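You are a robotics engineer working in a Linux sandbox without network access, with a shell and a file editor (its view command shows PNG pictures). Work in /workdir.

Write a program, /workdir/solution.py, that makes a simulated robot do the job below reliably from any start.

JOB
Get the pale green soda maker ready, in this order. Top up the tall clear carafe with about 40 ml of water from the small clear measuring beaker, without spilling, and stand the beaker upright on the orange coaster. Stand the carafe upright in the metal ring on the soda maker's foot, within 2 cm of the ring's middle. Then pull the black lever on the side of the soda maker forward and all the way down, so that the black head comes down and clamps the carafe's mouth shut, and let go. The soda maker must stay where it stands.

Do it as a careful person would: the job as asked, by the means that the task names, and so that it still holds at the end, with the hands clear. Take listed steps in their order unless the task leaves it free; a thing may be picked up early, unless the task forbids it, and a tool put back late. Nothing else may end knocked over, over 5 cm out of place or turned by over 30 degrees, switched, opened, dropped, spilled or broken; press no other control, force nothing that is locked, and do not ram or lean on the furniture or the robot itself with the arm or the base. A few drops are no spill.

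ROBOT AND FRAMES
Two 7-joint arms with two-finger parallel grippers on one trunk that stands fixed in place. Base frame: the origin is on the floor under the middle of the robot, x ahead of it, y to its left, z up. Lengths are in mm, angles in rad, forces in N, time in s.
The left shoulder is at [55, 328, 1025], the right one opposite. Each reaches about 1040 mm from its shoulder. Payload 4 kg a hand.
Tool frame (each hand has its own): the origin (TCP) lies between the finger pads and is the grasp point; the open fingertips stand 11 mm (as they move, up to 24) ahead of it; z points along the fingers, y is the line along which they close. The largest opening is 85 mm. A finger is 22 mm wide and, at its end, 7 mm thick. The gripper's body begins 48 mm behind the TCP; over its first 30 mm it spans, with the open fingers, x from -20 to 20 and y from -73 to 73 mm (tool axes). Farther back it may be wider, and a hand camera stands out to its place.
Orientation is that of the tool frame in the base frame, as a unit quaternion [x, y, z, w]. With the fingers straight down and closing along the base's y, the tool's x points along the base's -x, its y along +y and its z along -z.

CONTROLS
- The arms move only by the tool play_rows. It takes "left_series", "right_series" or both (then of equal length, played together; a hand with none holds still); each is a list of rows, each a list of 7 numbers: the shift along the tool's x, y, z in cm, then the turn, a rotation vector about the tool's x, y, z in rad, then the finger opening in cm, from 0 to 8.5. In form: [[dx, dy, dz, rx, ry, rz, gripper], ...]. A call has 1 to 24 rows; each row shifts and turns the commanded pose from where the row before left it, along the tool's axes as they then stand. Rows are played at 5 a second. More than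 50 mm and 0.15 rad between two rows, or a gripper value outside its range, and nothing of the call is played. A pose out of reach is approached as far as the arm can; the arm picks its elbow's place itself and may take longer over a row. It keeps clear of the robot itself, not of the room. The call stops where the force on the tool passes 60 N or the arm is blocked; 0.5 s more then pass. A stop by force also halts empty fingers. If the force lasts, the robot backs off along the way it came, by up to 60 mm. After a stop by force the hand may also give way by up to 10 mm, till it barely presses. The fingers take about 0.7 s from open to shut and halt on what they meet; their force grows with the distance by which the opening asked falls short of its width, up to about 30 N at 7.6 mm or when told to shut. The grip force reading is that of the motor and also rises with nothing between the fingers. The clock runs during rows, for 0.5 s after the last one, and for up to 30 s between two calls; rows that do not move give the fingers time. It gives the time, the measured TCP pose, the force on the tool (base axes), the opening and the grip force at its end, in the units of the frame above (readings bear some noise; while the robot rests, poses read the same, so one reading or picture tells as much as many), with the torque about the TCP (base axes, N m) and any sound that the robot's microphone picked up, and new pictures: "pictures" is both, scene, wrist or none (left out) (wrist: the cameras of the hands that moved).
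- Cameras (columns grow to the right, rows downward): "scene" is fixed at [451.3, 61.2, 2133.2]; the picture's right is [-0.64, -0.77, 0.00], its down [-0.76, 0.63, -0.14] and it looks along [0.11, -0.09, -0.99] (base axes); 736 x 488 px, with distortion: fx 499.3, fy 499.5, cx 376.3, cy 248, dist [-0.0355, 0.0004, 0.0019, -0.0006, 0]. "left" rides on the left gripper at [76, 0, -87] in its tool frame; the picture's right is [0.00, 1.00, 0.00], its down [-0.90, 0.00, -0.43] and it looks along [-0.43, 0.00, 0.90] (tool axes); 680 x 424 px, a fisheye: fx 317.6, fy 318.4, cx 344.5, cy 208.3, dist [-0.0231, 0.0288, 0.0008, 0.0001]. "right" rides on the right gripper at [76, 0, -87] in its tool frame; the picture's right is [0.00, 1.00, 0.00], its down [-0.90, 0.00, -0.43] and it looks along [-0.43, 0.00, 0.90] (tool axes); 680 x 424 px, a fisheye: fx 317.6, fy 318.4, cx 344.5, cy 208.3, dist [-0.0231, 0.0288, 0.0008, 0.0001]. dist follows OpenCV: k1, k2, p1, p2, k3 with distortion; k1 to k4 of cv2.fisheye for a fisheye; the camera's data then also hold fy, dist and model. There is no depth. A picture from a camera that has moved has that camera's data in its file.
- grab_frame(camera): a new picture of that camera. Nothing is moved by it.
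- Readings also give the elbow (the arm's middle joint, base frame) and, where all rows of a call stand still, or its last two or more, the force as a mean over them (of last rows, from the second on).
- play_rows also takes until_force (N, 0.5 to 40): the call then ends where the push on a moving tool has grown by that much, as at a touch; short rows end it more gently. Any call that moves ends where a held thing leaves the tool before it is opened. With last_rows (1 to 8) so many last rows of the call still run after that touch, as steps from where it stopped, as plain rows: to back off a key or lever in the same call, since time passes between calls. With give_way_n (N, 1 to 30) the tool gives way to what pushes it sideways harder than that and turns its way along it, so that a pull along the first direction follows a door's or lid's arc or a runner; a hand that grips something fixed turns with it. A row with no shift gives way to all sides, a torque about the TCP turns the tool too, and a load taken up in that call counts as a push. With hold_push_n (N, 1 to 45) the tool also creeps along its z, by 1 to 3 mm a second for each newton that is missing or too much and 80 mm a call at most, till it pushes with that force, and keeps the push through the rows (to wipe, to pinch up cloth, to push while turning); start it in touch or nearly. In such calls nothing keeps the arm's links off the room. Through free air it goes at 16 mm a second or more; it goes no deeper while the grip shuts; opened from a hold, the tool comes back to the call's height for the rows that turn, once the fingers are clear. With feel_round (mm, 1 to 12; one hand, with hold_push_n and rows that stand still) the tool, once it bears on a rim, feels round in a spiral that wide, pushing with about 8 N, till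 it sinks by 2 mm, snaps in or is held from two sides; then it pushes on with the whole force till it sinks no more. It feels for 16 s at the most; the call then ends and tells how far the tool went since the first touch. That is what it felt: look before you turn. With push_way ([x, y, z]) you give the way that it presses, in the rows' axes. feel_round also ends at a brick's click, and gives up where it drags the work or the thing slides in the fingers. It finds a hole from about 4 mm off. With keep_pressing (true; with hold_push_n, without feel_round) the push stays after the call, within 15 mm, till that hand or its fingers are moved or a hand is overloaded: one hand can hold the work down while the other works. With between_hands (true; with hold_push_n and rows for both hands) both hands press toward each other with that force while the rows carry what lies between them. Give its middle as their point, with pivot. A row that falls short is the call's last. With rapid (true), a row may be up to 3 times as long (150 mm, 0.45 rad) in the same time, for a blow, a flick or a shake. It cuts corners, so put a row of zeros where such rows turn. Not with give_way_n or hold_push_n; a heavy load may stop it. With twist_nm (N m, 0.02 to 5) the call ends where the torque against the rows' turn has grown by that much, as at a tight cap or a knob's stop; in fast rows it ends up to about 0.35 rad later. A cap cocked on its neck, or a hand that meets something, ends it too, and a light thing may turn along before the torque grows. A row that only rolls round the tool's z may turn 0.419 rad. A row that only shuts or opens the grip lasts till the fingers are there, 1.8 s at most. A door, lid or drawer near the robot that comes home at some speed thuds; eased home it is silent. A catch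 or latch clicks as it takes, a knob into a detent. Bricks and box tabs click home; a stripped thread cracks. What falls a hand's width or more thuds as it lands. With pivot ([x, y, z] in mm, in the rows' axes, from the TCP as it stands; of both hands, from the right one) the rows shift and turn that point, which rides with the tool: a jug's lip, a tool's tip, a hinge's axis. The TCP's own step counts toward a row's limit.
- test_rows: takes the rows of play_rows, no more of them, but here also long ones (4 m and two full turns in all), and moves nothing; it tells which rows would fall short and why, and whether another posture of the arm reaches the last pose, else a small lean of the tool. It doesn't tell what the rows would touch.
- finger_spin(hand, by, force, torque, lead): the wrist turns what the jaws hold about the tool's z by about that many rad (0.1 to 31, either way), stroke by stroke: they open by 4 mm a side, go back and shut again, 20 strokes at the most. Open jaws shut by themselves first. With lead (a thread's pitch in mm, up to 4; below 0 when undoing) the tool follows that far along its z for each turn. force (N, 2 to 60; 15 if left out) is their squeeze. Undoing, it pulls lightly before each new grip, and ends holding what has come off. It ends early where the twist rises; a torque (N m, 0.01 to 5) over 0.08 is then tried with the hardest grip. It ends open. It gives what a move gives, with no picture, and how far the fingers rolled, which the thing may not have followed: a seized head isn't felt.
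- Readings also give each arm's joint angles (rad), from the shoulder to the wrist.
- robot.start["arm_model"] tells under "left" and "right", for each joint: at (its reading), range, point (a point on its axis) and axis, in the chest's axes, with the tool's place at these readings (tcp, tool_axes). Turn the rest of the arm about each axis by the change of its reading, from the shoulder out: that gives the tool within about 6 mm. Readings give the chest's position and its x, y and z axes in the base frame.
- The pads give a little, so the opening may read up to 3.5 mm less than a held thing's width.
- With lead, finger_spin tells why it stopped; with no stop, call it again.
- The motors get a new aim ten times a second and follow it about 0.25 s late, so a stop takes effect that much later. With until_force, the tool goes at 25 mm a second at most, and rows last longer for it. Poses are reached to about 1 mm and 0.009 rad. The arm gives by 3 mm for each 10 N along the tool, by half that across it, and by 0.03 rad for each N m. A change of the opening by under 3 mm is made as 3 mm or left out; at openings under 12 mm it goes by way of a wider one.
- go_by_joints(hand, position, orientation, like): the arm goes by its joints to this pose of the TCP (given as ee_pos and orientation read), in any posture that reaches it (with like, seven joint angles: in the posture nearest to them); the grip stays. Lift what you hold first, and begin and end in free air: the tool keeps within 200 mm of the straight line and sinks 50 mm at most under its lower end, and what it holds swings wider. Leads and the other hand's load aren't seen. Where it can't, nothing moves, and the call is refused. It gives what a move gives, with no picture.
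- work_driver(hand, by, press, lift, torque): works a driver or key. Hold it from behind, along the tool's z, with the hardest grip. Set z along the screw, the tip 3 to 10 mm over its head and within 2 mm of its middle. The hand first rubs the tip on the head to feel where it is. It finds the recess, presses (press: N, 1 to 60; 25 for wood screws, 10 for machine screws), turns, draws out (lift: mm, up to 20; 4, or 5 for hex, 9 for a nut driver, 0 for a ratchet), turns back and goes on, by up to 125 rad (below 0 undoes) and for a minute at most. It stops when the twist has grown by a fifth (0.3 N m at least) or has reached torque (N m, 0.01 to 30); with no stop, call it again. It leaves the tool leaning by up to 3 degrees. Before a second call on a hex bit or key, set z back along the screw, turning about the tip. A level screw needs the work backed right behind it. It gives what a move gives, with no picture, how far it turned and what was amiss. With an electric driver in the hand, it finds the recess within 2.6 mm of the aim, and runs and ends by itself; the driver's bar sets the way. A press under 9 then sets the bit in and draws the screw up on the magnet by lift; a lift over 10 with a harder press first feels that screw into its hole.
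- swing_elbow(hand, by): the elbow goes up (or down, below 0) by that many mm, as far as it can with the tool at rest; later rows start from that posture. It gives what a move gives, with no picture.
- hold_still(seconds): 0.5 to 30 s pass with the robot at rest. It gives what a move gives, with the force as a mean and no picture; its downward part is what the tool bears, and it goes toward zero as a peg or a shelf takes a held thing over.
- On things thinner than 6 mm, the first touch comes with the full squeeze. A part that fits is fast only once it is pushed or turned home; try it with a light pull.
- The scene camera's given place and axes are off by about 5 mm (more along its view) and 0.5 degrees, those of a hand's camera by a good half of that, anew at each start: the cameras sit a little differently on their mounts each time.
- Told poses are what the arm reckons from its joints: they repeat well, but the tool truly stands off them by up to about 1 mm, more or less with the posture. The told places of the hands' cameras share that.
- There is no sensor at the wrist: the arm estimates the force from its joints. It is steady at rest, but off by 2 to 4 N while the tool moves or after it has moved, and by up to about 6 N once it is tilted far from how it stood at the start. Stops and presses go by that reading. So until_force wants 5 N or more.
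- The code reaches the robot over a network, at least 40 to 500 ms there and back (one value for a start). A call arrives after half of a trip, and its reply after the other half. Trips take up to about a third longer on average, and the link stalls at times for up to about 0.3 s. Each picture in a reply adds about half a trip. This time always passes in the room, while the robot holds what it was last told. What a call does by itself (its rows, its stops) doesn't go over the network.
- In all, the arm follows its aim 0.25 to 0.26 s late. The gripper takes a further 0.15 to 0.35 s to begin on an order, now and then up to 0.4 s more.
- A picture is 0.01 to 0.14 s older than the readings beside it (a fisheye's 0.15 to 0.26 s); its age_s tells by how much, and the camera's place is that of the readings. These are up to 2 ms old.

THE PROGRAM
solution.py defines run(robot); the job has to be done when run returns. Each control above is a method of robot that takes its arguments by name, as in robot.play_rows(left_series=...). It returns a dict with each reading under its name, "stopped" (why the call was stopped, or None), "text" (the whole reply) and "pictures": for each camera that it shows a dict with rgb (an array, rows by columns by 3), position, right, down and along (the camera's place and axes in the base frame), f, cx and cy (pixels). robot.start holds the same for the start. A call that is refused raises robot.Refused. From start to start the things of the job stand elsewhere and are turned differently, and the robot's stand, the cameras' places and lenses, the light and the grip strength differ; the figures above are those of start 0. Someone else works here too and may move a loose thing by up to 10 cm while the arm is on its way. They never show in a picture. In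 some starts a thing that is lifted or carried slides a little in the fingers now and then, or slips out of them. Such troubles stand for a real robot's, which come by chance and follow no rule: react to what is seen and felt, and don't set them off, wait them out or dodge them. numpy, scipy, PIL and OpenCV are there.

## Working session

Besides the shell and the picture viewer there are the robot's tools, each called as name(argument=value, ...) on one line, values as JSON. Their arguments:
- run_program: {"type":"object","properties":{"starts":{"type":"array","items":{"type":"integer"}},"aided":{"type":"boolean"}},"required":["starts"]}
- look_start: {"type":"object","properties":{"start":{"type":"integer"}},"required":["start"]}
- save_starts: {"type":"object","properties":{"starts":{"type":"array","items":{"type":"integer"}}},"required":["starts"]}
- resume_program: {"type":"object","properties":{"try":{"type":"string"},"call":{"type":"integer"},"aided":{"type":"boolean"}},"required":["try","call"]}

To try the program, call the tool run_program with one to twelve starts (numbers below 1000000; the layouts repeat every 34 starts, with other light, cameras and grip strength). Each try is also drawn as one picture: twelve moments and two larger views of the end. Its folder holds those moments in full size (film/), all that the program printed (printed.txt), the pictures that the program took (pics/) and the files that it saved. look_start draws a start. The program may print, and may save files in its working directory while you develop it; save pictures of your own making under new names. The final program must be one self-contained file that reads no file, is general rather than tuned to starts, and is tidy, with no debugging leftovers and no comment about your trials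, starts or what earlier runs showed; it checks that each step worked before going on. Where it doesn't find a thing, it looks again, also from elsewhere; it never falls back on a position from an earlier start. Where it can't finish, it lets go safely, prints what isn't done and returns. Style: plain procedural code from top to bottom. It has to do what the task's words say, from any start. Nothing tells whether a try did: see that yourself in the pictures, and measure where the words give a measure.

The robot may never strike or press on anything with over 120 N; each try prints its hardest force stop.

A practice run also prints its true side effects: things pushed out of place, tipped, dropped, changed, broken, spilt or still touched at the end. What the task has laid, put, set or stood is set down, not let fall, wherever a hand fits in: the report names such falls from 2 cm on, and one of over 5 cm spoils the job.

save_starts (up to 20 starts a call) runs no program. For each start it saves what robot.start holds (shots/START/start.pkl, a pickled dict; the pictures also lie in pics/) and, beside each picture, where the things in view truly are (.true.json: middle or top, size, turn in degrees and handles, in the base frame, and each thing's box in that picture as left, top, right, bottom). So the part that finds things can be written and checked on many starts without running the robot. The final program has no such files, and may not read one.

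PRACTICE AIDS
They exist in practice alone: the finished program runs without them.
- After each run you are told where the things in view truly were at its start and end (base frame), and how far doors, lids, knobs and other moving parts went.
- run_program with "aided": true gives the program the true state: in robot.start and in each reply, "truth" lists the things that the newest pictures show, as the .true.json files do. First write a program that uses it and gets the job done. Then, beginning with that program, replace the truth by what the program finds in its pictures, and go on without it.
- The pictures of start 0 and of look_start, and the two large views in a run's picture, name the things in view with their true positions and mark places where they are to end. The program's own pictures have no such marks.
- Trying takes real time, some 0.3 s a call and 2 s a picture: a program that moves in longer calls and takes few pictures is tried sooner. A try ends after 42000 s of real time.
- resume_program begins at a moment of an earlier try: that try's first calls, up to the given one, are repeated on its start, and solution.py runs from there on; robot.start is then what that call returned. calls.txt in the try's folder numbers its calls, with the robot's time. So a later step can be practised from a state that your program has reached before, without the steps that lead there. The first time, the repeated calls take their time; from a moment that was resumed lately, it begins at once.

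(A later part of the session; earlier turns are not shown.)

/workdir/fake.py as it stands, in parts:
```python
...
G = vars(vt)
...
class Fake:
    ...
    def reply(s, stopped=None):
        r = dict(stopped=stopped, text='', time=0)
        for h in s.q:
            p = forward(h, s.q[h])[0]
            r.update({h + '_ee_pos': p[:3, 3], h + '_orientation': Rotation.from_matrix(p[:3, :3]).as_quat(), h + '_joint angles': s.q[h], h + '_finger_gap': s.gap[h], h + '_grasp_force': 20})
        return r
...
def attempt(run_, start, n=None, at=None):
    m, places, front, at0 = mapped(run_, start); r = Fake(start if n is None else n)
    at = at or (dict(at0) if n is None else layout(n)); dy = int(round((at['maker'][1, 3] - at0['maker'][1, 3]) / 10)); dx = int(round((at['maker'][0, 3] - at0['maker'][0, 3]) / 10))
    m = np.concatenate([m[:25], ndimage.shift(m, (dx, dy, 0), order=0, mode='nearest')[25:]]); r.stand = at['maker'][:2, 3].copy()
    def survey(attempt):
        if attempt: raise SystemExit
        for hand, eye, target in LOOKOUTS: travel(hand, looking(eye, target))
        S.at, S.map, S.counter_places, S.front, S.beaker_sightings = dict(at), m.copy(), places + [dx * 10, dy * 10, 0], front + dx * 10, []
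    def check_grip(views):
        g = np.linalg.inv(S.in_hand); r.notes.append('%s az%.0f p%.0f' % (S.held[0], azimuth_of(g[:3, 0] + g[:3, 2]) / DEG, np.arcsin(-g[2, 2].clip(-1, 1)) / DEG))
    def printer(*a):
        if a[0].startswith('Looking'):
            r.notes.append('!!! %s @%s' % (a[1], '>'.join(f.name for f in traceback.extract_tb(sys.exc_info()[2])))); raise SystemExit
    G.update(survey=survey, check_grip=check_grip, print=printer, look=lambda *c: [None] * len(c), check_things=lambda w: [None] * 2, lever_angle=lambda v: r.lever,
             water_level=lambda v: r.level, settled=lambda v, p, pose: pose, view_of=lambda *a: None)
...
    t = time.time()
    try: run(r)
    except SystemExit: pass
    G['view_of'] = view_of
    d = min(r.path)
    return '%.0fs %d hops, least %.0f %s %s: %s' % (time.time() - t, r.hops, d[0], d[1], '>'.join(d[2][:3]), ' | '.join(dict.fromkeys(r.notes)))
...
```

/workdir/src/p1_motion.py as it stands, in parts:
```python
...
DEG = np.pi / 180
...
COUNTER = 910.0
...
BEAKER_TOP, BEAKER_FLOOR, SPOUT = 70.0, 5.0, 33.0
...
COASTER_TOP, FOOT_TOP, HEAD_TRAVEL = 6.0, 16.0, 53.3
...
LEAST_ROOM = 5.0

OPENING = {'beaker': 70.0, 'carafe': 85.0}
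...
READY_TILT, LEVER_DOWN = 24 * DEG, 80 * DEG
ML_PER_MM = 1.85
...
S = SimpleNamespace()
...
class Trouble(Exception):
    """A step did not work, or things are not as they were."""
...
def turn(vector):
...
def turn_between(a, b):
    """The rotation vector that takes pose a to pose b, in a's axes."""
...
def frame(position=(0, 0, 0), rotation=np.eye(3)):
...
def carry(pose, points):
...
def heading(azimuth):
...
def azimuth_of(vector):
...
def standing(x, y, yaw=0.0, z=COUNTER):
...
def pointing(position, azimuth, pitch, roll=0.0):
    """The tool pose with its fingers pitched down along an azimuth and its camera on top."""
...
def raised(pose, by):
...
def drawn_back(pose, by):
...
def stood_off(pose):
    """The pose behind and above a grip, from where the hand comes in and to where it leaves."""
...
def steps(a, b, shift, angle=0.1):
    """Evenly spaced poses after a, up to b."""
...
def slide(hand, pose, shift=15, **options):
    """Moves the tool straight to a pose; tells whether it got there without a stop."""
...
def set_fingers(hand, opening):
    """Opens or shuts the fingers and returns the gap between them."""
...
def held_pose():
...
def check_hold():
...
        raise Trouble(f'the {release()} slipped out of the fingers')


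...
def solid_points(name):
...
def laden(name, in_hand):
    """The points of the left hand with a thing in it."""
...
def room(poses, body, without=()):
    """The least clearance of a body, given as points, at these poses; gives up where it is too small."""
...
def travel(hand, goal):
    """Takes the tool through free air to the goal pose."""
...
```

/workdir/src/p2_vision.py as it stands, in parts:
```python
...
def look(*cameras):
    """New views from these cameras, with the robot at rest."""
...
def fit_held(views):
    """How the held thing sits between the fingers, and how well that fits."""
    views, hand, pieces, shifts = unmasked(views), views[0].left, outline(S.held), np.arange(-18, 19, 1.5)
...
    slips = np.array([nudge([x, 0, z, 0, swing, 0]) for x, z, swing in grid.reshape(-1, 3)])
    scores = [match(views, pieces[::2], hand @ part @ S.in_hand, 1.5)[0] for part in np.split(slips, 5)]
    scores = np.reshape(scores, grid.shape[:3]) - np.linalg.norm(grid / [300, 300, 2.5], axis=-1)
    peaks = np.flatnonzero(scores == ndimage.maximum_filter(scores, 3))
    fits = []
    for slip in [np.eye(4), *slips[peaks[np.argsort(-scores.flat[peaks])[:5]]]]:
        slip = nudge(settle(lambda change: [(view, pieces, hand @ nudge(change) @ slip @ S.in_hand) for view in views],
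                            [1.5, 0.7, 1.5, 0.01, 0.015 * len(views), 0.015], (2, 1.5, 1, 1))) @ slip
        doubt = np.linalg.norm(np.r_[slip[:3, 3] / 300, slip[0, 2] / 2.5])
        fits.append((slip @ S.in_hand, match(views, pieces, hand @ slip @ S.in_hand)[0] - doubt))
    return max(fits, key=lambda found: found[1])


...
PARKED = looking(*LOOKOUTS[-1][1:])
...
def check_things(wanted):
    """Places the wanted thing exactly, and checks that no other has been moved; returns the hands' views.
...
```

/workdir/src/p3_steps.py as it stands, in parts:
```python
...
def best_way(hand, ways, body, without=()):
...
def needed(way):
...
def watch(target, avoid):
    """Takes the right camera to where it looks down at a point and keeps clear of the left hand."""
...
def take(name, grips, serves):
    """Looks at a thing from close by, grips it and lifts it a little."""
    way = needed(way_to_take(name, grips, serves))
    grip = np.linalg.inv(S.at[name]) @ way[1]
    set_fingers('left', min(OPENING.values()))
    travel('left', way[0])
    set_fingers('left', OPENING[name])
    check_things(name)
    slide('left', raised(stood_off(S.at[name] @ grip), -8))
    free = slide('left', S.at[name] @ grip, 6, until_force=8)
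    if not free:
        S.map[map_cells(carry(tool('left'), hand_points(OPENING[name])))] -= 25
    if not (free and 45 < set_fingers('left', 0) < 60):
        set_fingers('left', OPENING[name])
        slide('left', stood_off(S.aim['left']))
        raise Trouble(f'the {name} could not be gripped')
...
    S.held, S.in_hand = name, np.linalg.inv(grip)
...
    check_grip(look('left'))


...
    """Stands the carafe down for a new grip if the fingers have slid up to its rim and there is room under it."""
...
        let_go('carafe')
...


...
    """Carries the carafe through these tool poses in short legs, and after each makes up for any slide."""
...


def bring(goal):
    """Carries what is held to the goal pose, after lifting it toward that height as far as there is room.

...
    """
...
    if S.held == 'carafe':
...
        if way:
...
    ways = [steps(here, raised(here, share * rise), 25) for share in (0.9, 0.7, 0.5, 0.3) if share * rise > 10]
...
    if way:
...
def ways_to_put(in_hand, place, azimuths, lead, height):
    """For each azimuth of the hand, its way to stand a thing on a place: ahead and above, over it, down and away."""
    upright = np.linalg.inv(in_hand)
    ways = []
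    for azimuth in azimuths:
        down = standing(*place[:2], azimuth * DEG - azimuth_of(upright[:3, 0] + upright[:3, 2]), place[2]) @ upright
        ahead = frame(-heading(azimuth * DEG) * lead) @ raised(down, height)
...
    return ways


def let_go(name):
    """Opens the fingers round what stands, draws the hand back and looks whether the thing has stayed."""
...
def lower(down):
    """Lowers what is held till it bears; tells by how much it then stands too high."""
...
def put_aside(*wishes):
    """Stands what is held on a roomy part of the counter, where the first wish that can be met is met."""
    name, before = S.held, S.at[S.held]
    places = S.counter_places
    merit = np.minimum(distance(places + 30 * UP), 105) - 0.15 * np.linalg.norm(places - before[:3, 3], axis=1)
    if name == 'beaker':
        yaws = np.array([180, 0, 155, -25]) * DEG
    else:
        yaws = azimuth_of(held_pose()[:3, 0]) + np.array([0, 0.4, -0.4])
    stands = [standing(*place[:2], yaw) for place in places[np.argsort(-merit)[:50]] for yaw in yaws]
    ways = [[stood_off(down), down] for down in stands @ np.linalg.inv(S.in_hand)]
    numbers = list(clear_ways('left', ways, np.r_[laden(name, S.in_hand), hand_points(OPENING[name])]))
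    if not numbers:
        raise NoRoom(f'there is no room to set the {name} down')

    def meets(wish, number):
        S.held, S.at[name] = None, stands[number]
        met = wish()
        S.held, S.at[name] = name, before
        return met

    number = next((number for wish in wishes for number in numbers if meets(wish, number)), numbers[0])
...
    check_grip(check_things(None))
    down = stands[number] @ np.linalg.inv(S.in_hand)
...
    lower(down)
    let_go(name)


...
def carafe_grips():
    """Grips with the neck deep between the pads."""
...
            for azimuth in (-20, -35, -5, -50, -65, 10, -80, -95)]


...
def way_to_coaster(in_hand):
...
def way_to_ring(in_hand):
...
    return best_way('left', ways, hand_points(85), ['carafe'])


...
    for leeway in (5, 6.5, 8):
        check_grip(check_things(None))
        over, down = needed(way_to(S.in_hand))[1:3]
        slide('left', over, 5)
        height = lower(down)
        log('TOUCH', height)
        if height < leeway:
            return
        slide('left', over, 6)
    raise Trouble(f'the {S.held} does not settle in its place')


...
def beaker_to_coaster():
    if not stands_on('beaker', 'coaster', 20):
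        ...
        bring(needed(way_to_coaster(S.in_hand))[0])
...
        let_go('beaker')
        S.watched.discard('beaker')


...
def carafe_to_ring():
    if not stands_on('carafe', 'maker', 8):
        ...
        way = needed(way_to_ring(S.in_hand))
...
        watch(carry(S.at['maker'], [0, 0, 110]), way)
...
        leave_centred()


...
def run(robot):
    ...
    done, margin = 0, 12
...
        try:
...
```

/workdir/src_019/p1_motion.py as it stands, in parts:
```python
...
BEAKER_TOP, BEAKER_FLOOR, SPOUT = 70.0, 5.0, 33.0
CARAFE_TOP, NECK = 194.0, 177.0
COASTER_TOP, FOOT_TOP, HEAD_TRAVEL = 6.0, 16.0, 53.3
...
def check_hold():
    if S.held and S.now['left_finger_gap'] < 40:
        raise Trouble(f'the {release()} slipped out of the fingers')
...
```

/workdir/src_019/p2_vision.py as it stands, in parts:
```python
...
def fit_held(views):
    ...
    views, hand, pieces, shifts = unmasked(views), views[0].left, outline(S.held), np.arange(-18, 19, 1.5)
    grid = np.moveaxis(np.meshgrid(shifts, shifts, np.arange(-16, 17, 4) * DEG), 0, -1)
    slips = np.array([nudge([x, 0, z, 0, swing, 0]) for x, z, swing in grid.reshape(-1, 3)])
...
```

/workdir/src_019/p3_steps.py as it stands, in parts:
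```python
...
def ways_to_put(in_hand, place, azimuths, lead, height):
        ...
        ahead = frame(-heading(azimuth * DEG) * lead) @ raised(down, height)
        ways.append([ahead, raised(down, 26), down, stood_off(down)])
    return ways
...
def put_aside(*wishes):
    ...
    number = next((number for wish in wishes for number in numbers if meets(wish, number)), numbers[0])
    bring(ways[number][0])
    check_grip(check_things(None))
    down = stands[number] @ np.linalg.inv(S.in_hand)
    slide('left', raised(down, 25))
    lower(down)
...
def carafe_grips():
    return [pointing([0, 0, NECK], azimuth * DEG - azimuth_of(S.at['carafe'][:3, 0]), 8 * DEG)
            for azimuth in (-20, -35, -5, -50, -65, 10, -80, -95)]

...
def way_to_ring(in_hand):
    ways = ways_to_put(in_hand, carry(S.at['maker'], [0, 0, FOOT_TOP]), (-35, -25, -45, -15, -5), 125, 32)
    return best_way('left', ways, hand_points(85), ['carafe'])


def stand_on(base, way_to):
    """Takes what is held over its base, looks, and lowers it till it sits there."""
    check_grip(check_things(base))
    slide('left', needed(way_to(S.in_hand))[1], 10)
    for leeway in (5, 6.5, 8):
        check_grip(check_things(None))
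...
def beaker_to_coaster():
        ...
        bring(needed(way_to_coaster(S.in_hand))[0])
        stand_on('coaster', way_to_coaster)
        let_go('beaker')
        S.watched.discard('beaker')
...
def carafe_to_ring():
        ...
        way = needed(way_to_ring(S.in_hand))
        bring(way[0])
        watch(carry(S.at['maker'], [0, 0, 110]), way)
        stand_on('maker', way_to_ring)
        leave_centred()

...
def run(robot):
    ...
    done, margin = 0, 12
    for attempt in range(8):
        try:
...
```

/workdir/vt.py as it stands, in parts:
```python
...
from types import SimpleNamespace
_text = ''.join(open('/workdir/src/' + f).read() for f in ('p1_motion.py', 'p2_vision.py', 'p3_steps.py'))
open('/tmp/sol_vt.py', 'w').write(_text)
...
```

run_program(starts=[51,56,62,68], aided=true)

```text
start 51: the program ran to its end; ended at 229 s after 139 calls; force stops 0; side effects: soda carafe tipped; spilled 178 ml or g; soda carafe was dropped, not set down; something was spilt; soda carafe was let fall 10 cm into its place; picture: runs/037_start51/film.png
truly, at the start (base frame, mm): small measuring beaker middle [590.0, 220.0, 945.0], turned 180.0 degrees; soda carafe middle [537.0, 125.0, 1007.0], turned 125.0 degrees; cork coaster middle [758.0, 135.0, 913.0], turned -88.0 degrees; soda maker stand top [755.0, -10.0, 926.0], turned -90.0 degrees; soda maker clamp lever middle [770.0, -64.0, 1268.0], turned to 0.1 degrees (shut 0.0, open 85.0); strawberry middle [550.0, -338.0, 929.0], turned -154.0 degrees; strawberry middle [581.0, -297.0, 929.0], turned 86.0 degrees; blue berry dish middle [580.0, -320.0, 921.0], turned 90.0 degrees; strawberry middle [604.0, -330.0, 930.0], turned -29.0 degrees; yellow pasta dish middle [615.0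, 370.0, 936.0], turned 90.0 degrees; pasta maker start button middle [701.0, 325.0, 1123.0], slid to -0.0 (shut 0.0, open 3.0); pasta die ring middle [689.0, 370.0, 1035.0], turned to 60.0 degrees (shut 0.0, open 60.0); white milk pitcher middle [570.0, -100.0, 972.0], turned -90.0 degrees; blender speed dial middle [717.0, -320.0, 995.0], turned to 0.0 degrees (shut 0.0, open 120.0); blender jug middle [810.0, -345.0, 1163.0], turned -90.0 degrees
truly, at the end (base frame, mm): small measuring beaker middle [590.0, 220.0, 945.0], turned 180.0 degrees; soda carafe middle [622.0, 1.0, 948.0], turned -139.0 degrees; cork coaster middle [758.0, 135.0, 913.0], turned -88.0 degrees; soda maker stand top [755.0, -10.0, 926.0], turned -90.0 degrees; soda maker clamp lever middle [770.0, -64.0, 1268.0], turned to 0.1 degrees (shut 0.0, open 85.0); pasta maker start button middle [701.0, 325.0, 1123.0], slid to -0.0 (shut 0.0, open 3.0); strawberry middle [550.0, -338.0, 929.0], turned -154.0 degrees; soda maker head middle [755.0, -10.0, 1182.0], slid to 0.2 (shut 0.0, open 53.0); strawberry middle [581.0, -297.0, 929.0], turned 86.0 degrees; blue berry dish middle [580.0, -320.0, 921.0], turned 90.0 degrees; strawberry middle [604.0, -330.0, 930.0], turned -29.0 degrees; soda maker gas button middle [780.0, -10.0, 1274.0], slid to -0.0 (shut 0.0, open 8.0); pasta die ring middle [689.0, 370.0, 1035.0], turned to 60.0 degrees (shut 0.0, open 60.0); white milk pitcher middle [570.0, -100.0, 972.0], turned -90.0 degrees; yellow pasta dish middle [615.0, 370.0, 936.0], turned 90.0 degrees; blender speed dial middle [717.0, -320.0, 995.0], turned to 0.0 degrees (shut 0.0, open 120.0)
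truly, parts that move: soda maker clamp lever turns from 0 (shut) to 85 (open) degrees: 0.1 at the start, 0.1 to 0.1 on the way, 0.1 at the end; pasta maker start button slides from 0 (shut) to 3 (open) mm: -0 at the start, -0 to -0 on the way, -0 at the end; pasta die ring turns from 0 (shut) to 60 (open) degrees: 60 at the start, 60 to 60 on the way, 60 at the end; blender speed dial turns from 0 (shut) to 120 (open) degrees: 0 at the start, 0 to 0 on the way, 0 at the end; pasta maker lid turns from 0 (shut) to 98 (open) degrees: -0 at the start, -0 to -0 on the way, -0 at the end; soda maker head slides from 0 (shut) to 53 (open) mm: 0.2 at the start, 0.2 to 0.2 on the way, 0.2 at the end; soda maker gas button slides from 0 (shut) to 8 (open) mm: -0 at the start, -0 to -0 on the way, -0 at the end
2 out t69 z33 gap 53.1 f 28  UPRIGHT [2.0, 1.0]
cycles 10 gap 54.0
release t224 z46 gap 54.0 f 28  [  78. -114.  -59.]

start 56: the program ran to its end; ended at 246 s after 146 calls; force stops 0; side effects: soda carafe was dropped, not set down; soda carafe was let fall 6 cm into its place; picture: runs/037_start56/film.png
truly, at the start (base frame, mm): small measuring beaker middle [590.0, 220.0, 945.0], turned 180.0 degrees; soda carafe middle [523.0, 127.0, 1007.0], turned -34.0 degrees; cork coaster middle [832.0, 174.0, 913.0], turned 47.0 degrees; soda maker stand top [755.0, -10.0, 926.0], turned -90.0 degrees; soda maker clamp lever middle [770.0, -64.0, 1268.0], turned to 0.1 degrees (shut 0.0, open 85.0); strawberry middle [550.0, -338.0, 929.0], turned -154.0 degrees; strawberry middle [581.0, -297.0, 929.0], turned 86.0 degrees; blue berry dish middle [580.0, -320.0, 921.0], turned 90.0 degrees; strawberry middle [604.0, -330.0, 930.0], turned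 -29.0 degrees; yellow pasta dish middle [615.0, 370.0, 936.0], turned 90.0 degrees; pasta maker start button middle [701.0, 325.0, 1123.0], slid to -0.0 (shut 0.0, open 3.0); pasta die ring middle [689.0, 370.0, 1035.0], turned to 60.0 degrees (shut 0.0, open 60.0); white milk pitcher middle [570.0, -100.0, 972.0], turned -90.0 degrees; blender speed dial middle [717.0, -320.0, 995.0], turned to 0.0 degrees (shut 0.0, open 120.0); blender jug middle [810.0, -345.0, 1163.0], turned -90.0 degrees; blender drive middle [810.0, -320.0, 1056.0], turned to 0.0 degrees (shut 0.0, open 180.0)
truly, at the end (base frame, mm): small measuring beaker middle [590.0, 220.0, 945.0], turned 180.0 degrees; soda carafe middle [523.0, 122.0, 1007.0], turned -49.0 degrees; cork coaster middle [832.0, 174.0, 913.0], turned 47.0 degrees; soda maker stand top [755.0, -10.0, 926.0], turned -90.0 degrees; soda maker clamp lever middle [770.0, -64.0, 1268.0], turned to 0.1 degrees (shut 0.0, open 85.0); strawberry middle [550.0, -338.0, 929.0], turned -154.0 degrees; pasta maker start button middle [701.0, 325.0, 1123.0], slid to -0.0 (shut 0.0, open 3.0); strawberry middle [581.0, -297.0, 929.0], turned 86.0 degrees; blue berry dish middle [580.0, -320.0, 921.0], turned 90.0 degrees; strawberry middle [604.0, -330.0, 930.0], turned -29.0 degrees; soda maker head middle [755.0, -10.0, 1182.0], slid to 0.2 (shut 0.0, open 53.0); pasta die ring middle [689.0, 370.0, 1035.0], turned to 60.0 degrees (shut 0.0, open 60.0); soda maker gas button middle [780.0, -10.0, 1274.0], slid to -0.0 (shut 0.0, open 8.0); white milk pitcher middle [570.0, -100.0, 972.0], turned -90.0 degrees; yellow pasta dish middle [615.0, 370.0, 936.0], turned 90.0 degrees; blender speed dial middle [717.0, -320.0, 995.0],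 turned to 0.0 degrees (shut 0.0, open 120.0)
truly, parts that move: soda maker clamp lever turns from 0 (shut) to 85 (open) degrees: 0.1 at the start, 0.1 to 0.1 on the way, 0.1 at the end; pasta maker start button slides from 0 (shut) to 3 (open) mm: -0 at the start, -0 to -0 on the way, -0 at the end; pasta die ring turns from 0 (shut) to 60 (open) degrees: 60 at the start, 60 to 60 on the way, 60 at the end; blender speed dial turns from 0 (shut) to 120 (open) degrees: 0 at the start, 0 to 0 on the way, 0 at the end; blender drive turns from 0 (shut) to 180 (open) degrees: 0 at the start, 0 to 0 on the way, 0 at the end; pasta maker lid turns from 0 (shut) to 98 (open) degrees: -0 at the start, -0 to -0 on the way, -0 at the end; soda maker head slides from 0 (shut) to 53 (open) mm: 0.2 at the start, 0.2 to 0.2 on the way, 0.2 at the end; soda maker gas button slides from 0 (shut) to 8 (open) mm: -0 at the start, -0 to -0 on the way, -0 at the end
4 down t112 z25 gap 54.8 f 35  UPRIGHT [-1.0, -0.0]
6 out t151 z35 gap 15.5 f 2 stopped (left hand): the held thing left the tool; the comma UPRIGHT [-27.0, 6.0]
9 back t211 z34 gap 54.5 f 34  UPRIGHT [2.0, -2.0]
cycles 10 gap 56.1
release t225 z46 gap 54.8 f 40  [0. 0. 0.]
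release t240 z59 gap 54.1 f 39  [ 0. -3.  0.]

start 62: the program ran to its end; ended at 256 s after 139 calls; force stops 0; side effects: soda carafe tipped; spilled 177 ml or g; soda carafe was dropped, not set down; something was spilt; soda carafe was let fall 10 cm into its place; picture: runs/037_start62/film.png
truly, at the start (base frame, mm): small measuring beaker middle [601.0, 114.0, 945.0], turned 73.0 degrees; soda carafe middle [511.0, -20.0, 1007.0], turned 83.0 degrees; cork coaster middle [810.0, 33.0, 913.0], turned 86.0 degrees; soda maker stand top [755.0, -110.0, 926.0], turned -90.0 degrees; soda maker clamp lever middle [770.0, -164.0, 1268.0], turned to 0.1 degrees (shut 0.0, open 85.0); white milk pitcher middle [570.0, -200.0, 972.0], turned -90.0 degrees; strawberry middle [550.0, -438.0, 929.0], turned -154.0 degrees; strawberry middle [581.0, -397.0, 929.0], turned 86.0 degrees; blue berry dish middle [580.0, -420.0, 921.0], turned 90.0 degrees; yellow pasta dish middle [615.0, 270.0, 936.0], turned 90.0 degrees; strawberry middle [604.0, -430.0, 930.0], turned -29.0 degrees; pasta die ring middle [689.0, 270.0, 1035.0], turned to 60.0 degrees (shut 0.0, open 60.0); pasta maker start button middle [701.0, 225.0, 1123.0], slid to -0.0 (shut 0.0, open 3.0); blender speed dial middle [717.0, -420.0, 995.0], turned to 0.0 degrees (shut 0.0, open 120.0); flour crock middle [610.0, 610.0, 965.0], turned -90.0 degrees; soda maker head middle [755.0, -110.0, 1182.0], slid to 0.2 (shut 0.0, open 53.0)
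truly, at the end (base frame, mm): small measuring beaker middle [601.0, 114.0, 945.0], turned 73.0 degrees; soda carafe middle [623.0, -116.0, 947.0], turned 43.0 degrees; cork coaster middle [810.0, 33.0, 913.0], turned 86.0 degrees; soda maker stand top [755.0, -110.0, 926.0], turned -90.0 degrees; soda maker clamp lever middle [770.0, -164.0, 1268.0], turned to 0.2 degrees (shut 0.0, open 85.0); white milk pitcher middle [570.0, -200.0, 972.0], turned -90.0 degrees; strawberry middle [550.0, -438.0, 929.0], turned -154.0 degrees; soda maker head middle [755.0, -110.0, 1182.0], slid to 0.3 (shut 0.0, open 53.0); strawberry middle [581.0, -397.0, 929.0], turned 86.0 degrees; blue berry dish middle [580.0, -420.0, 921.0], turned 90.0 degrees; pasta maker start button middle [701.0, 225.0, 1123.0], slid to -0.0 (shut 0.0, open 3.0); strawberry middle [604.0, -430.0, 930.0], turned -29.0 degrees; soda maker gas button middle [780.0, -110.0, 1274.0], slid to -0.0 (shut 0.0, open 8.0); pasta die ring middle [689.0, 270.0, 1035.0], turned to 60.0 degrees (shut 0.0, open 60.0); blender speed dial middle [717.0, -420.0, 995.0], turned to 0.0 degrees (shut 0.0, open 120.0); soda maker middle [800.0, -110.0, 1086.0], turned -90.0 degrees
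truly, parts that move: soda maker clamp lever turns from 0 (shut) to 85 (open) degrees: 0.1 at the start, 0.1 to 0.2 on the way, 0.2 at the end; pasta die ring turns from 0 (shut) to 60 (open) degrees: 60 at the start, 60 to 60 on the way, 60 at the end; pasta maker start button slides from 0 (shut) to 3 (open) mm: -0 at the start, -0 to -0 on the way, -0 at the end; blender speed dial turns from 0 (shut) to 120 (open) degrees: 0 at the start, 0 to 0 on the way, 0 at the end; soda maker head slides from 0 (shut) to 53 (open) mm: 0.2 at the start, 0.2 to 0.3 on the way, 0.3 at the end; pasta maker lid turns from 0 (shut) to 98 (open) degrees: -0 at the start, -0 to -0 on the way, -0 at the end; soda maker gas button slides from 0 (shut) to 8 (open) mm: -0 at the start, -0 to -0 on the way, -0 at the end
0 out t31 z37 gap 29.3 f 2 stopped (left hand): the held thing left the tool; the comma UPRIGHT [-40.0, -37.0]
cycles 10 gap 54.5
release t250 z45 gap 54.5 f 25  [106. -88. -60.]

start 68: the program ran to its end; ended at 216 s after 142 calls; force stops 0; side effects: soda carafe tipped; spilled 178 ml or g; soda carafe was dropped, not set down; something was spilt; picture: runs/037_start68/film.png
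truly, at the start (base frame, mm): small measuring beaker middle [492.0, 169.0, 945.0], turned -48.0 degrees; soda carafe middle [469.0, 42.0, 1007.0], turned -118.0 degrees; cork coaster middle [816.0, 136.0, 913.0], turned -27.0 degrees; soda maker stand top [705.0, -60.0, 926.0], turned -90.0 degrees; soda maker clamp lever middle [720.0, -114.0, 1268.0], turned to 0.1 degrees (shut 0.0, open 85.0); strawberry middle [500.0, -388.0, 929.0], turned -154.0 degrees; strawberry middle [531.0, -347.0, 929.0], turned 86.0 degrees; blue berry dish middle [530.0, -370.0, 921.0], turned 90.0 degrees; strawberry middle [554.0, -380.0, 930.0], turned -29.0 degrees; yellow pasta dish middle [565.0, 320.0, 936.0], turned 90.0 degrees; white milk pitcher middle [520.0, -150.0, 972.0], turned -90.0 degrees; pasta die ring middle [639.0, 320.0, 1035.0], turned to 60.0 degrees (shut 0.0, open 60.0); pasta maker start button middle [651.0, 275.0, 1123.0], slid to -0.0 (shut 0.0, open 3.0); blender speed dial middle [667.0, -370.0, 995.0], turned to 0.0 degrees (shut 0.0, open 120.0); blender jug middle [760.0, -395.0, 1163.0], turned -90.0 degrees; blender drive middle [760.0, -370.0, 1056.0], turned to 0.0 degrees (shut 0.0, open 180.0)
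truly, at the end (base frame, mm): small measuring beaker middle [492.0, 169.0, 945.0], turned -48.0 degrees; soda carafe middle [562.0, -42.0, 948.0], turned -141.0 degrees; cork coaster middle [816.0, 136.0, 913.0], turned -27.0 degrees; soda maker stand top [705.0, -60.0, 926.0], turned -90.0 degrees; soda maker clamp lever middle [720.0, -114.0, 1268.0], turned to 0.2 degrees (shut 0.0, open 85.0); strawberry middle [500.0, -388.0, 929.0], turned -154.0 degrees; strawberry middle [531.0, -347.0, 929.0], turned 86.0 degrees; blue berry dish middle [530.0, -370.0, 921.0], turned 90.0 degrees; strawberry middle [554.0, -380.0, 930.0], turned -29.0 degrees; white milk pitcher middle [521.0, -151.0, 972.0], turned -91.0 degrees; pasta maker start button middle [651.0, 275.0, 1123.0], slid to -0.0 (shut 0.0, open 3.0); soda maker head middle [705.0, -60.0, 1182.0], slid to 0.2 (shut 0.0, open 53.0); soda maker gas button middle [730.0, -60.0, 1274.0], slid to -0.0 (shut 0.0, open 8.0); blender speed dial middle [667.0, -370.0, 995.0], turned to 0.0 degrees (shut 0.0, open 120.0); pasta die ring middle [639.0, 320.0, 1035.0], turned to 60.0 degrees (shut 0.0, open 60.0); yellow pasta dish middle [565.0, 320.0, 936.0], turned 90.0 degrees
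truly, parts that move: soda maker clamp lever turns from 0 (shut) to 85 (open) degrees: 0.1 at the start, 0.1 to 0.2 on the way, 0.2 at the end; pasta die ring turns from 0 (shut) to 60 (open) degrees: 60 at the start, 60 to 60 on the way, 60 at the end; pasta maker start button slides from 0 (shut) to 3 (open) mm: -0 at the start, -0 to -0 on the way, -0 at the end; blender speed dial turns from 0 (shut) to 120 (open) degrees: 0 at the start, 0 to 0 on the way, 0 at the end; blender drive turns from 0 (shut) to 180 (open) degrees: 0 at the start, 0 to 0 on the way, 0 at the end; pasta maker lid turns from 0 (shut) to 98 (open) degrees: -0 at the start, -0 to -0 on the way, -0 at the end; soda maker head slides from 0 (shut) to 53 (open) mm: 0.2 at the start, 0.2 to 0.2 on the way, 0.2 at the end; soda maker gas button slides from 0 (shut) to 8 (open) mm: -0 at the start, -0 to -0 on the way, -0 at the end
cycles 10 gap 55.5
release t211 z45 gap 56.0 f 21  [ 91. -83. -59.]
```

```bash
cd /workdir && export OMP_NUM_THREADS=1 OPENBLAS_NUM_THREADS=1
cat ed.py; cat allfake.sh; python - <<'EOF'
import re
def sub(f,a,b):
    p='/workdir/src/'+f; s=open(p).read(); assert s.count(a)==1,(f,a,s.count(a)); open(p,'w').write(s.replace(a,b))
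sub('p1_motion.py',"CARAFE_TOP, NECK = 194.0, 177.0","CARAFE_TOP, NECK = 194.0, 173.0")
sub('p1_motion.py',"OPENING = {'beaker': 70.0, 'carafe': 85.0}\n","OPENING = {'beaker': 70.0, 'carafe': 85.0}\nLIFT, OVER_RING = 25.0, 37.0\n")
sub('p1_motion.py',"""    if S.held and S.now['left_finger_gap'] < 40:""","""    if S.held and (S.now['left_finger_gap'] < 40 or S.now['left_grasp_force'] < 5):""")
sub('p2_vision.py',"""    grid = np.moveaxis(np.meshgrid(shifts, shifts, np.arange(-16, 17, 4) * DEG), 0, -1)""",
"""    sunk = LIFT / 2 * (S.held == 'carafe')
    grid = np.moveaxis(np.meshgrid(shifts - sunk, shifts, np.arange(-16, 17, 4) * DEG), 0, -1)""")
sub('p3_steps.py',"""    S.held, S.in_hand = name, np.linalg.inv(grip)
    slide('left', raised(S.aim['left'], 25), 7)
    check_grip(look('left'))


def bring(goal):
    \"\"\"Lifts what is held toward the height of the goal pose, as far as there is room, and carries it there.\"\"\"
    here, rise = S.aim['left'], (goal @ S.in_hand)[2, 3] - held_pose()[2, 3]
    ways = [steps(here, raised(here, share * rise), 25) for share in (0.9, 0.7, 0.5, 0.3) if share * rise > 10]
    way = best_way('left', ways, laden(S.held, S.in_hand))
    if way:
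        slide('left', way[-1], 14)
    travel('left', goal)
""","""    if name == 'carafe':
        set_fingers('left', S.now['left_finger_gap'] - 4)
    S.held, S.in_hand = name, np.linalg.inv(grip)
    slide('left', raised(S.aim['left'], LIFT), 7)
    check_grip(look('left'))


def check_neck():
    \"\"\"Stands the carafe down for a new grip if the fingers have slid up to its rim and there is room under it.\"\"\"
    place = standing(*held_pose()[:2, 3])
    if np.linalg.inv(S.in_hand)[2, 3] > NECK + 12 and room([place], solid_points('carafe')) > LEAST_ROOM:
        slide('left', raised(S.aim['left'], -held_pose()[2, 3] + COUNTER - 25), 3, until_force=7)
        let_go('carafe')
        raise Trouble('the carafe slid in the fingers')


def creep(way, *cameras):
    \"\"\"Carries the carafe through these tool poses in short legs, and after each makes up for any slide.\"\"\"
    check_neck()
    places = [S.aim['left'], *way] @ S.in_hand
    for place in [place for a, b in zip(places, places[1:]) for place in steps(a, b, 35, 0.3)]:
        slide('left', place @ np.linalg.inv(S.in_hand), 10)
        check_grip(look(*cameras))
        check_neck()


def bring(goal):
    \"\"\"Carries what is held to the goal pose, after lifting it toward that height as far as there is room.

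    The carafe topples in a fall, so it stays at its height where it can: if it slips, its neck is still in the fingers.
    \"\"\"
    here, body, rise = S.aim['left'], laden(S.held, S.in_hand), (goal @ S.in_hand)[2, 3] - held_pose()[2, 3]
    if S.held == 'carafe':
        halfway = frame((here + goal)[:3, 3] / 2, here[:3, :3] @ turn(turn_between(here, goal) / 2))
        bends = [[frame(bend * heading(azimuth * DEG)) @ halfway] for bend in (35, 70) for azimuth in range(0, 360, 45)]
        way = best_way('left', [[here, *bend, goal] for bend in [[], *bends]], body)
        if way:
            return creep(way[1:], 'left')
    ways = [steps(here, raised(here, share * rise), 25) for share in (0.9, 0.7, 0.5, 0.3) if share * rise > 10]
    way = best_way('left', ways, body)
    if way:
        slide('left', way[-1], 14)
    travel('left', goal)
""")
sub('p3_steps.py',"ways.append([ahead, raised(down, 26), down, stood_off(down)])","ways.append([ahead, raised(down, min(height, 26)), down, stood_off(down)])")
sub('p3_steps.py',"""    bring(ways[number][0])
""","""    bring(ways[number][0] if name == 'beaker' else raised(ways[number][1], LIFT))
""")
sub('p3_steps.py',"slide('left', raised(down, 25))","slide('left', raised(down, LIFT))")
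sub('p3_steps.py',"""    return [pointing([0, 0, NECK], azimuth * DEG - azimuth_of(S.at['carafe'][:3, 0]), 8 * DEG)
""","""    \"\"\"Grips with the neck deep between the pads.\"\"\"
    return [drawn_back(pointing([0, 0, NECK], azimuth * DEG - azimuth_of(S.at['carafe'][:3, 0]), 8 * DEG), -8)
""")
sub('p3_steps.py',"""    ways = ways_to_put(in_hand, carry(S.at['maker'], [0, 0, FOOT_TOP]), (-35, -25, -45, -15, -5), 125, 32)
""","""    place = carry(S.at['maker'], [0, 0, FOOT_TOP])
    ways = ways_to_put(in_hand, place, (-35, -25, -45, -15, -5), 125, OVER_RING - FOOT_TOP)
""")
sub('p3_steps.py','''def stand_on(base, way_to):
    """Takes what is held over its base, looks, and lowers it till it sits there."""
    check_grip(check_things(base))
    slide('left', needed(way_to(S.in_hand))[1], 10)
''','''def seat(way_to):
    """Looks at what is held over its place, and lowers it till it sits there."""
''')
sub('p3_steps.py',"""        stand_on('coaster', way_to_coaster)
""","""        check_grip(check_things('coaster'))
        slide('left', needed(way_to_coaster(S.in_hand))[1], 10)
        seat(way_to_coaster)
""")
sub('p3_steps.py',"""        bring(way[0])
        watch(carry(S.at['maker'], [0, 0, 110]), way)
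        stand_on('maker', way_to_ring)
""","""        bring(raised(way[0], LIFT - OVER_RING))
        watch(carry(S.at['maker'], [0, 0, 110]), way)
        check_grip(check_things('maker'))
        creep(needed(way_to_ring(S.in_hand))[:2], 'left', 'right')
        seat(way_to_ring)
""")
sub('p3_steps.py',"for attempt in range(8):","for attempt in range(12):")
s=open('/workdir/fake.py').read()
s=s.replace("h + '_finger_gap': s.gap[h]})","h + '_finger_gap': s.gap[h], h + '_grasp_force': 20})")
s=s.replace("    t = time.time()\n    try: run(r)","""    if 'creep0' not in G: G['creep0'], G['travel0'] = G['creep'], G['travel']
    def creep(way, *c):
        if len(c) == 1: r.notes.append('LOW%d' % len(way))
        return G['creep0'](way, *c)
    def travel_(hand, goal):
        if hand == 'left' and S.held == 'carafe': r.notes.append('HIGH')
        return G['travel0'](hand, goal)
    G.update(creep=creep, travel=travel_)
    t = time.time()\n    try: run(r)""")
open('/workdir/fake.py','w').write(s)
EOF
./build.sh dev; nproc; sed -n 1,25p vt.py
```

```text
p1,p2,p3='/workdir/src/p1_motion.py','/workdir/src/p2_vision.py','/workdir/src/p3_steps.py'
def sub(f,a,b):
    s=open(f).read(); assert s.count(a)==1,(f,a,s.count(a)); open(f,'w').write(s.replace(a,b))
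def fn(f,name,new):
    """Replaces the top-level function of this name."""
    import re
    s=open(f).read(); m=re.search(r'^def %s\(.*?(?=\n\n\n|\Z)'%name,s,re.S|re.M); assert m,name
    open(f,'w').write(s[:m.start()]+new.strip('\n')+('\n' if m.end()==len(s) else '')+s[m.end():])
#!/bin/bash
export OMP_NUM_THREADS=1 OPENBLAS_NUM_THREADS=1; cd /workdir
python fake.py $(head -17 layouts.txt) > /tmp/a.txt 2>&1 & python fake.py $(tail -17 layouts.txt) > /tmp/b.txt 2>&1; wait; cat /tmp/a.txt /tmp/b.txt | cut -c1-230
1
"""Helpers for offline vision tests."""
import rv, numpy as np, cv2, time, glob, sys
from mont import mont
from types import SimpleNamespace
_text = ''.join(open('/workdir/src/' + f).read() for f in ('p1_motion.py', 'p2_vision.py', 'p3_steps.py'))
open('/tmp/sol_vt.py', 'w').write(_text)
exec(compile(_text, '/tmp/sol_vt.py', 'exec'))
S.L = 20; S.dbg = None
log = lambda *a: None
S.front = 300
NAMES = {'beaker': 'small measuring beaker', 'carafe': 'soda carafe', 'coaster': 'cork coaster', 'maker': 'soda maker stand'}
AIDED = [(9, 2), (9, 5), (9, 8)] + [(10, s) for s in (0, 3, 4, 7, 12, 14, 16, 18, 23, 24)]
def true_pose(T, name):
    t = T[NAMES[name]]
    if name == 'maker': return standing(*t['top'][:2], (t['yaw'] + 90) * DEG)
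    yaw = t['yaw'] * DEG * (name == 'beaker'); c = np.array(t['centre']) + 19.5 * heading(yaw) * (name == 'beaker')
    return standing(c[0], c[1], yaw, t['foot_top_z'][0])
def load(run, start, keep=lambda p: True):
    C = rv.calls(run, start); S.robot = SimpleNamespace(start=C[0]['reply']); S.now = {}; T = {}; out = []
    S.mount = {c: np.zeros(6) for c in ('left', 'right', 'scene')}; S.held = None
    P = rv.pictures(run, start)
    for c in C:
        S.now.update(c['reply']); T.update({t['name']: t for t in c['reply'].get('truth') or []})
        for p in P:
            if p['n'] == c['n'] and keep(p):
```

```bash
cd /workdir && export OMP_NUM_THREADS=1 OPENBLAS_NUM_THREADS=1 && (time timeout 560 python fake.py $(head -12 layouts.txt)) 2>&1 | cut -c1-210
```

```text
13_0:0 18s 68 hops, least 23 l [17, -70, -45] pasta [98, 254, 1005] map9 beaker_to_coaster>let_go>set_fingers: b az166 p90 | b az166 p66 | c az-5 p8 | LOW1
13_9:1 14s 65 hops, least 35 l [17, -68, -21] dish [-215, 293, 980] map29 top_up>take_beaker>take: b az-140 p90 | b az180 p44 | c az-20 p8 | LOW1
13_12:2 14s 61 hops, least 20 l [17, -60, -21] pasta [-64, 261, 1079] map21 beaker_to_coaster>bring>travel: b az140 p90 | b az28 p44 | c az-20 p8 | LOW1
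13_1:3 16s 58 hops, least 25 l [-156, 37, 27] handle [-192, 0, 949] map23 carafe_to_ring>take>slide: b az180 p90 | b az180 p44 | c az-20 p8 | LOW1 | jump 0.31 run | jump 0.35 run | jump 0.34 clamp | jump 0.33 c
13_1:4 14s 53 hops, least 17 l [17, -70, -84] pasta [19, 260, 1124] map19 beaker_to_coaster>let_go>slide: b az-152 p78 | b az180 p56 | c az-20 p8 | LOW1 | jump 0.54 run | jump 0.34 clamp | jump 0.32 clamp
13_18:5 20s 67 hops, least 29 l [17, -68, -21] dish [-203, 288, 975] map21 beaker_to_coaster>take_beaker>put_aside: b az180 p78 | b az180 p44 | c az-5 p8 | LOW1
13_0:6 20s 58 hops, least 27 l [-17, -70, -84] pasta [22, 250, 1118] map9 beaker_to_coaster>let_go>slide: b az180 p90 | b az152 p66 | c az-5 p8 | LOW1
13_9:7 16s 60 hops, least 8 l [11, -47, 19] dish [-165, 290, 943] map9 top_up>take_beaker>take: b az28 p78 | jump 0.34 top_up | jump 0.30 top_up | b az-28 p66 | c az-5 p8 | LOW1
10_4:8 10s 53 hops, least 35 l [17, -68, -21] dish [-212, 293, 983] map21 top_up>take_beaker>take: b az180 p78 | b az180 p56 | c az-20 p8 | LOW1 | jump 0.31 clamp
13_1:9 12s 65 hops, least 15 l [17, -68, -21] pasta [91, 262, 984] map19 beaker_to_coaster>let_go>set_fingers: b az-152 p90 | b az180 p44 | c az-20 p8 | LOW1
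13_9:10 15s 63 hops, least 15 l [-11, -47, 19] dish [-116, 283, 940] map16 top_up>take_beaker>take: b az152 p90 | b az180 p56 | c az-5 p8 | LOW1
13_12:11 19s 67 hops, least 18 l [6, -70, -45] pasta [-64, 263, 994] map21 beaker_to_coaster>take_beaker>take: b az-140 p90 | b az166 p44 | c az-5 p8 | LOW1

real	3m18.384s
user	3m16.611s
sys	0m0.937s
```

```bash
cd /workdir && export OMP_NUM_THREADS=1 OPENBLAS_NUM_THREADS=1 && (time timeout 570 python fake.py $(tail -22 layouts.txt)) 2>&1 | sed -E 's/ \| jump [0-9.]+ [a-z_]+//g; s/ [lr] \[[^]]*\]//; s/\[[^]]*\] map[-0-9]+ [a-z_>]+//' | cut -c1-190
```

```text
13_1:12 12s 62 hops, least 19 dish : b az140 p90 | b az14 p66 | c az-5 p8 | LOW1
13_9:13 13s 61 hops, least 33 pasta : b az166 p90 | b az180 p66 | c az-5 p8 | LOW1
13_12:14 13s 68 hops, least 18 pasta : b az-152 p90 | b az-14 p56 | c az-5 p8 | LOW1
13_0:15 15s 70 hops, least 29 dish : b az-180 p90 | b az180 p44 | c az-20 p8 | LOW1
13_1:16 14s 61 hops, least 7 pasta : b az-40 p90 | b az-166 p32 | c az-20 p8 | LOW1
13_12:17 15s 69 hops, least 20 pasta : b az-152 p90 | b az0 p66 | c az-50 p8 | LOW1
13_0:18 14s 69 hops, least 15 dish : b az-140 p90 | b az166 p44 | c az10 p8 | LOW1
13_1:19 9s 55 hops, least 12 pasta : b az-166 p78 | b az180 p56 | c az-20 p8 | LOW1
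10_4:20 9s 51 hops, least 37 pasta : b az-152 p78 | b az180 p56 | c az-20 p8 | LOW1
13_1:21 12s 63 hops, least 13 pasta : b az180 p90 | b az180 p44 | c az-20 p8 | LOW1
13_9:22 17s 64 hops, least 19 dish : b az-166 p90 | b az152 p66 | c az-50 p8 | LOW1
10_4:23 23s 68 hops, least 28 dish : b az52 p78 | b az0 p78 | b az-28 p44 | c az-20 p8 | LOW1
13_0:24 15s 60 hops, least 23 handle : b az152 p78 | b az180 p44 | c az-20 p8 | LOW2
13_9:25 12s 65 hops, least 44 pasta : b az0 p78 | c az-20 p8 | LOW1
13_18:26 13s 59 hops, least 22 pasta : b az-180 p90 | b az180 p44 | c az-20 p8 | LOW1
13_1:27 14s 65 hops, least 18 pasta : b az180 p90 | b az180 p56 | c az-20 p8 | LOW1
13_9:28 20s 66 hops, least 24 dish : b az-180 p90 | b az152 p56 | c az-20 p8 | LOW1
10_4:29 13s 57 hops, least 18 dish : b az152 p90 | b az14 p44 | c az-20 p8 | LOW1
13_1:30 20s 73 hops, least 22 pasta : c az-20 p8 | LOW1 | b az-140 p90 | b az180 p44
13_9:31 12s 53 hops, least 34 dish : b az0 p78 | c az-5 p8 | LOW1
13_12:32 12s 63 hops, least 12 pasta : b az180 p90 | b az180 p44 | c az-20 p8 | LOW1
13_9:33 10s 61 hops, least 13 dish : b az-140 p90 | b az-166 p56 | c az-20 p8 | LOW1

real	5m19.598s
user	5m18.834s
sys	0m0.664s
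```

```bash
cd /workdir && cat > rig2_tail.py <<'EOF'


HOME, COUNT = [], [0]


def top_up():
    pass


def beaker_to_coaster():
    HOME.append(S.at['carafe'])
    while COUNT[0] < CYCLES:
        COUNT[0] += 1
        if not S.held:
            take('carafe', carafe_grips(), lambda in_hand: way_to_ring(in_hand) is not None)
        home = frame((HOME[0] - S.at['carafe'])[:3, 3]) @ S.aim['left'] @ S.in_hand
        way = needed(way_to_ring(S.in_hand))
        bring(raised(way[0], LIFT - OVER_RING))
        watch(carry(S.at['maker'], [0, 0, 110]), way)
        check_grip(check_things('maker'))
        creep(needed(way_to_ring(S.in_hand))[:2], 'left', 'right')
        back = needed(way_to_ring(S.in_hand))[0]
        creep([back, raised(back, LIFT - OVER_RING)], 'left', 'right')
        travel('right', PARKED)
        place = standing(*home[:2, 3], azimuth_of(home[:3, 0]))
        bring(raised(place @ np.linalg.inv(S.in_hand), LIFT))
        lower(place @ np.linalg.inv(S.in_hand))
        let_go('carafe')
EOF
cat > mkrig2.sh <<'EOF'
#!/bin/bash
cd /workdir/src; (cat p1_motion.py p2_vision.py p3_steps.py; echo "CYCLES = $1"; cat ../rig2_tail.py; sed 's/{}, \[\], 450/{}, [], 700/' rec.py) > ../solution.py; python -c "compile(open('/workdir/solution.py').read(),'s','exec')"
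EOF
chmod +x mkrig2.sh; ./mkrig2.sh 3; grep -n "MAX_CALLS =" solution.py
```

```text
1357:TRUTH, CURVES, MAX_CALLS = {}, [], 700
```

```bash
cd /workdir && grep -n "^CYCLES" solution.py && ls runs | tail -3
```

```text
1323:CYCLES = 3
037_start56
037_start62
037_start68
```

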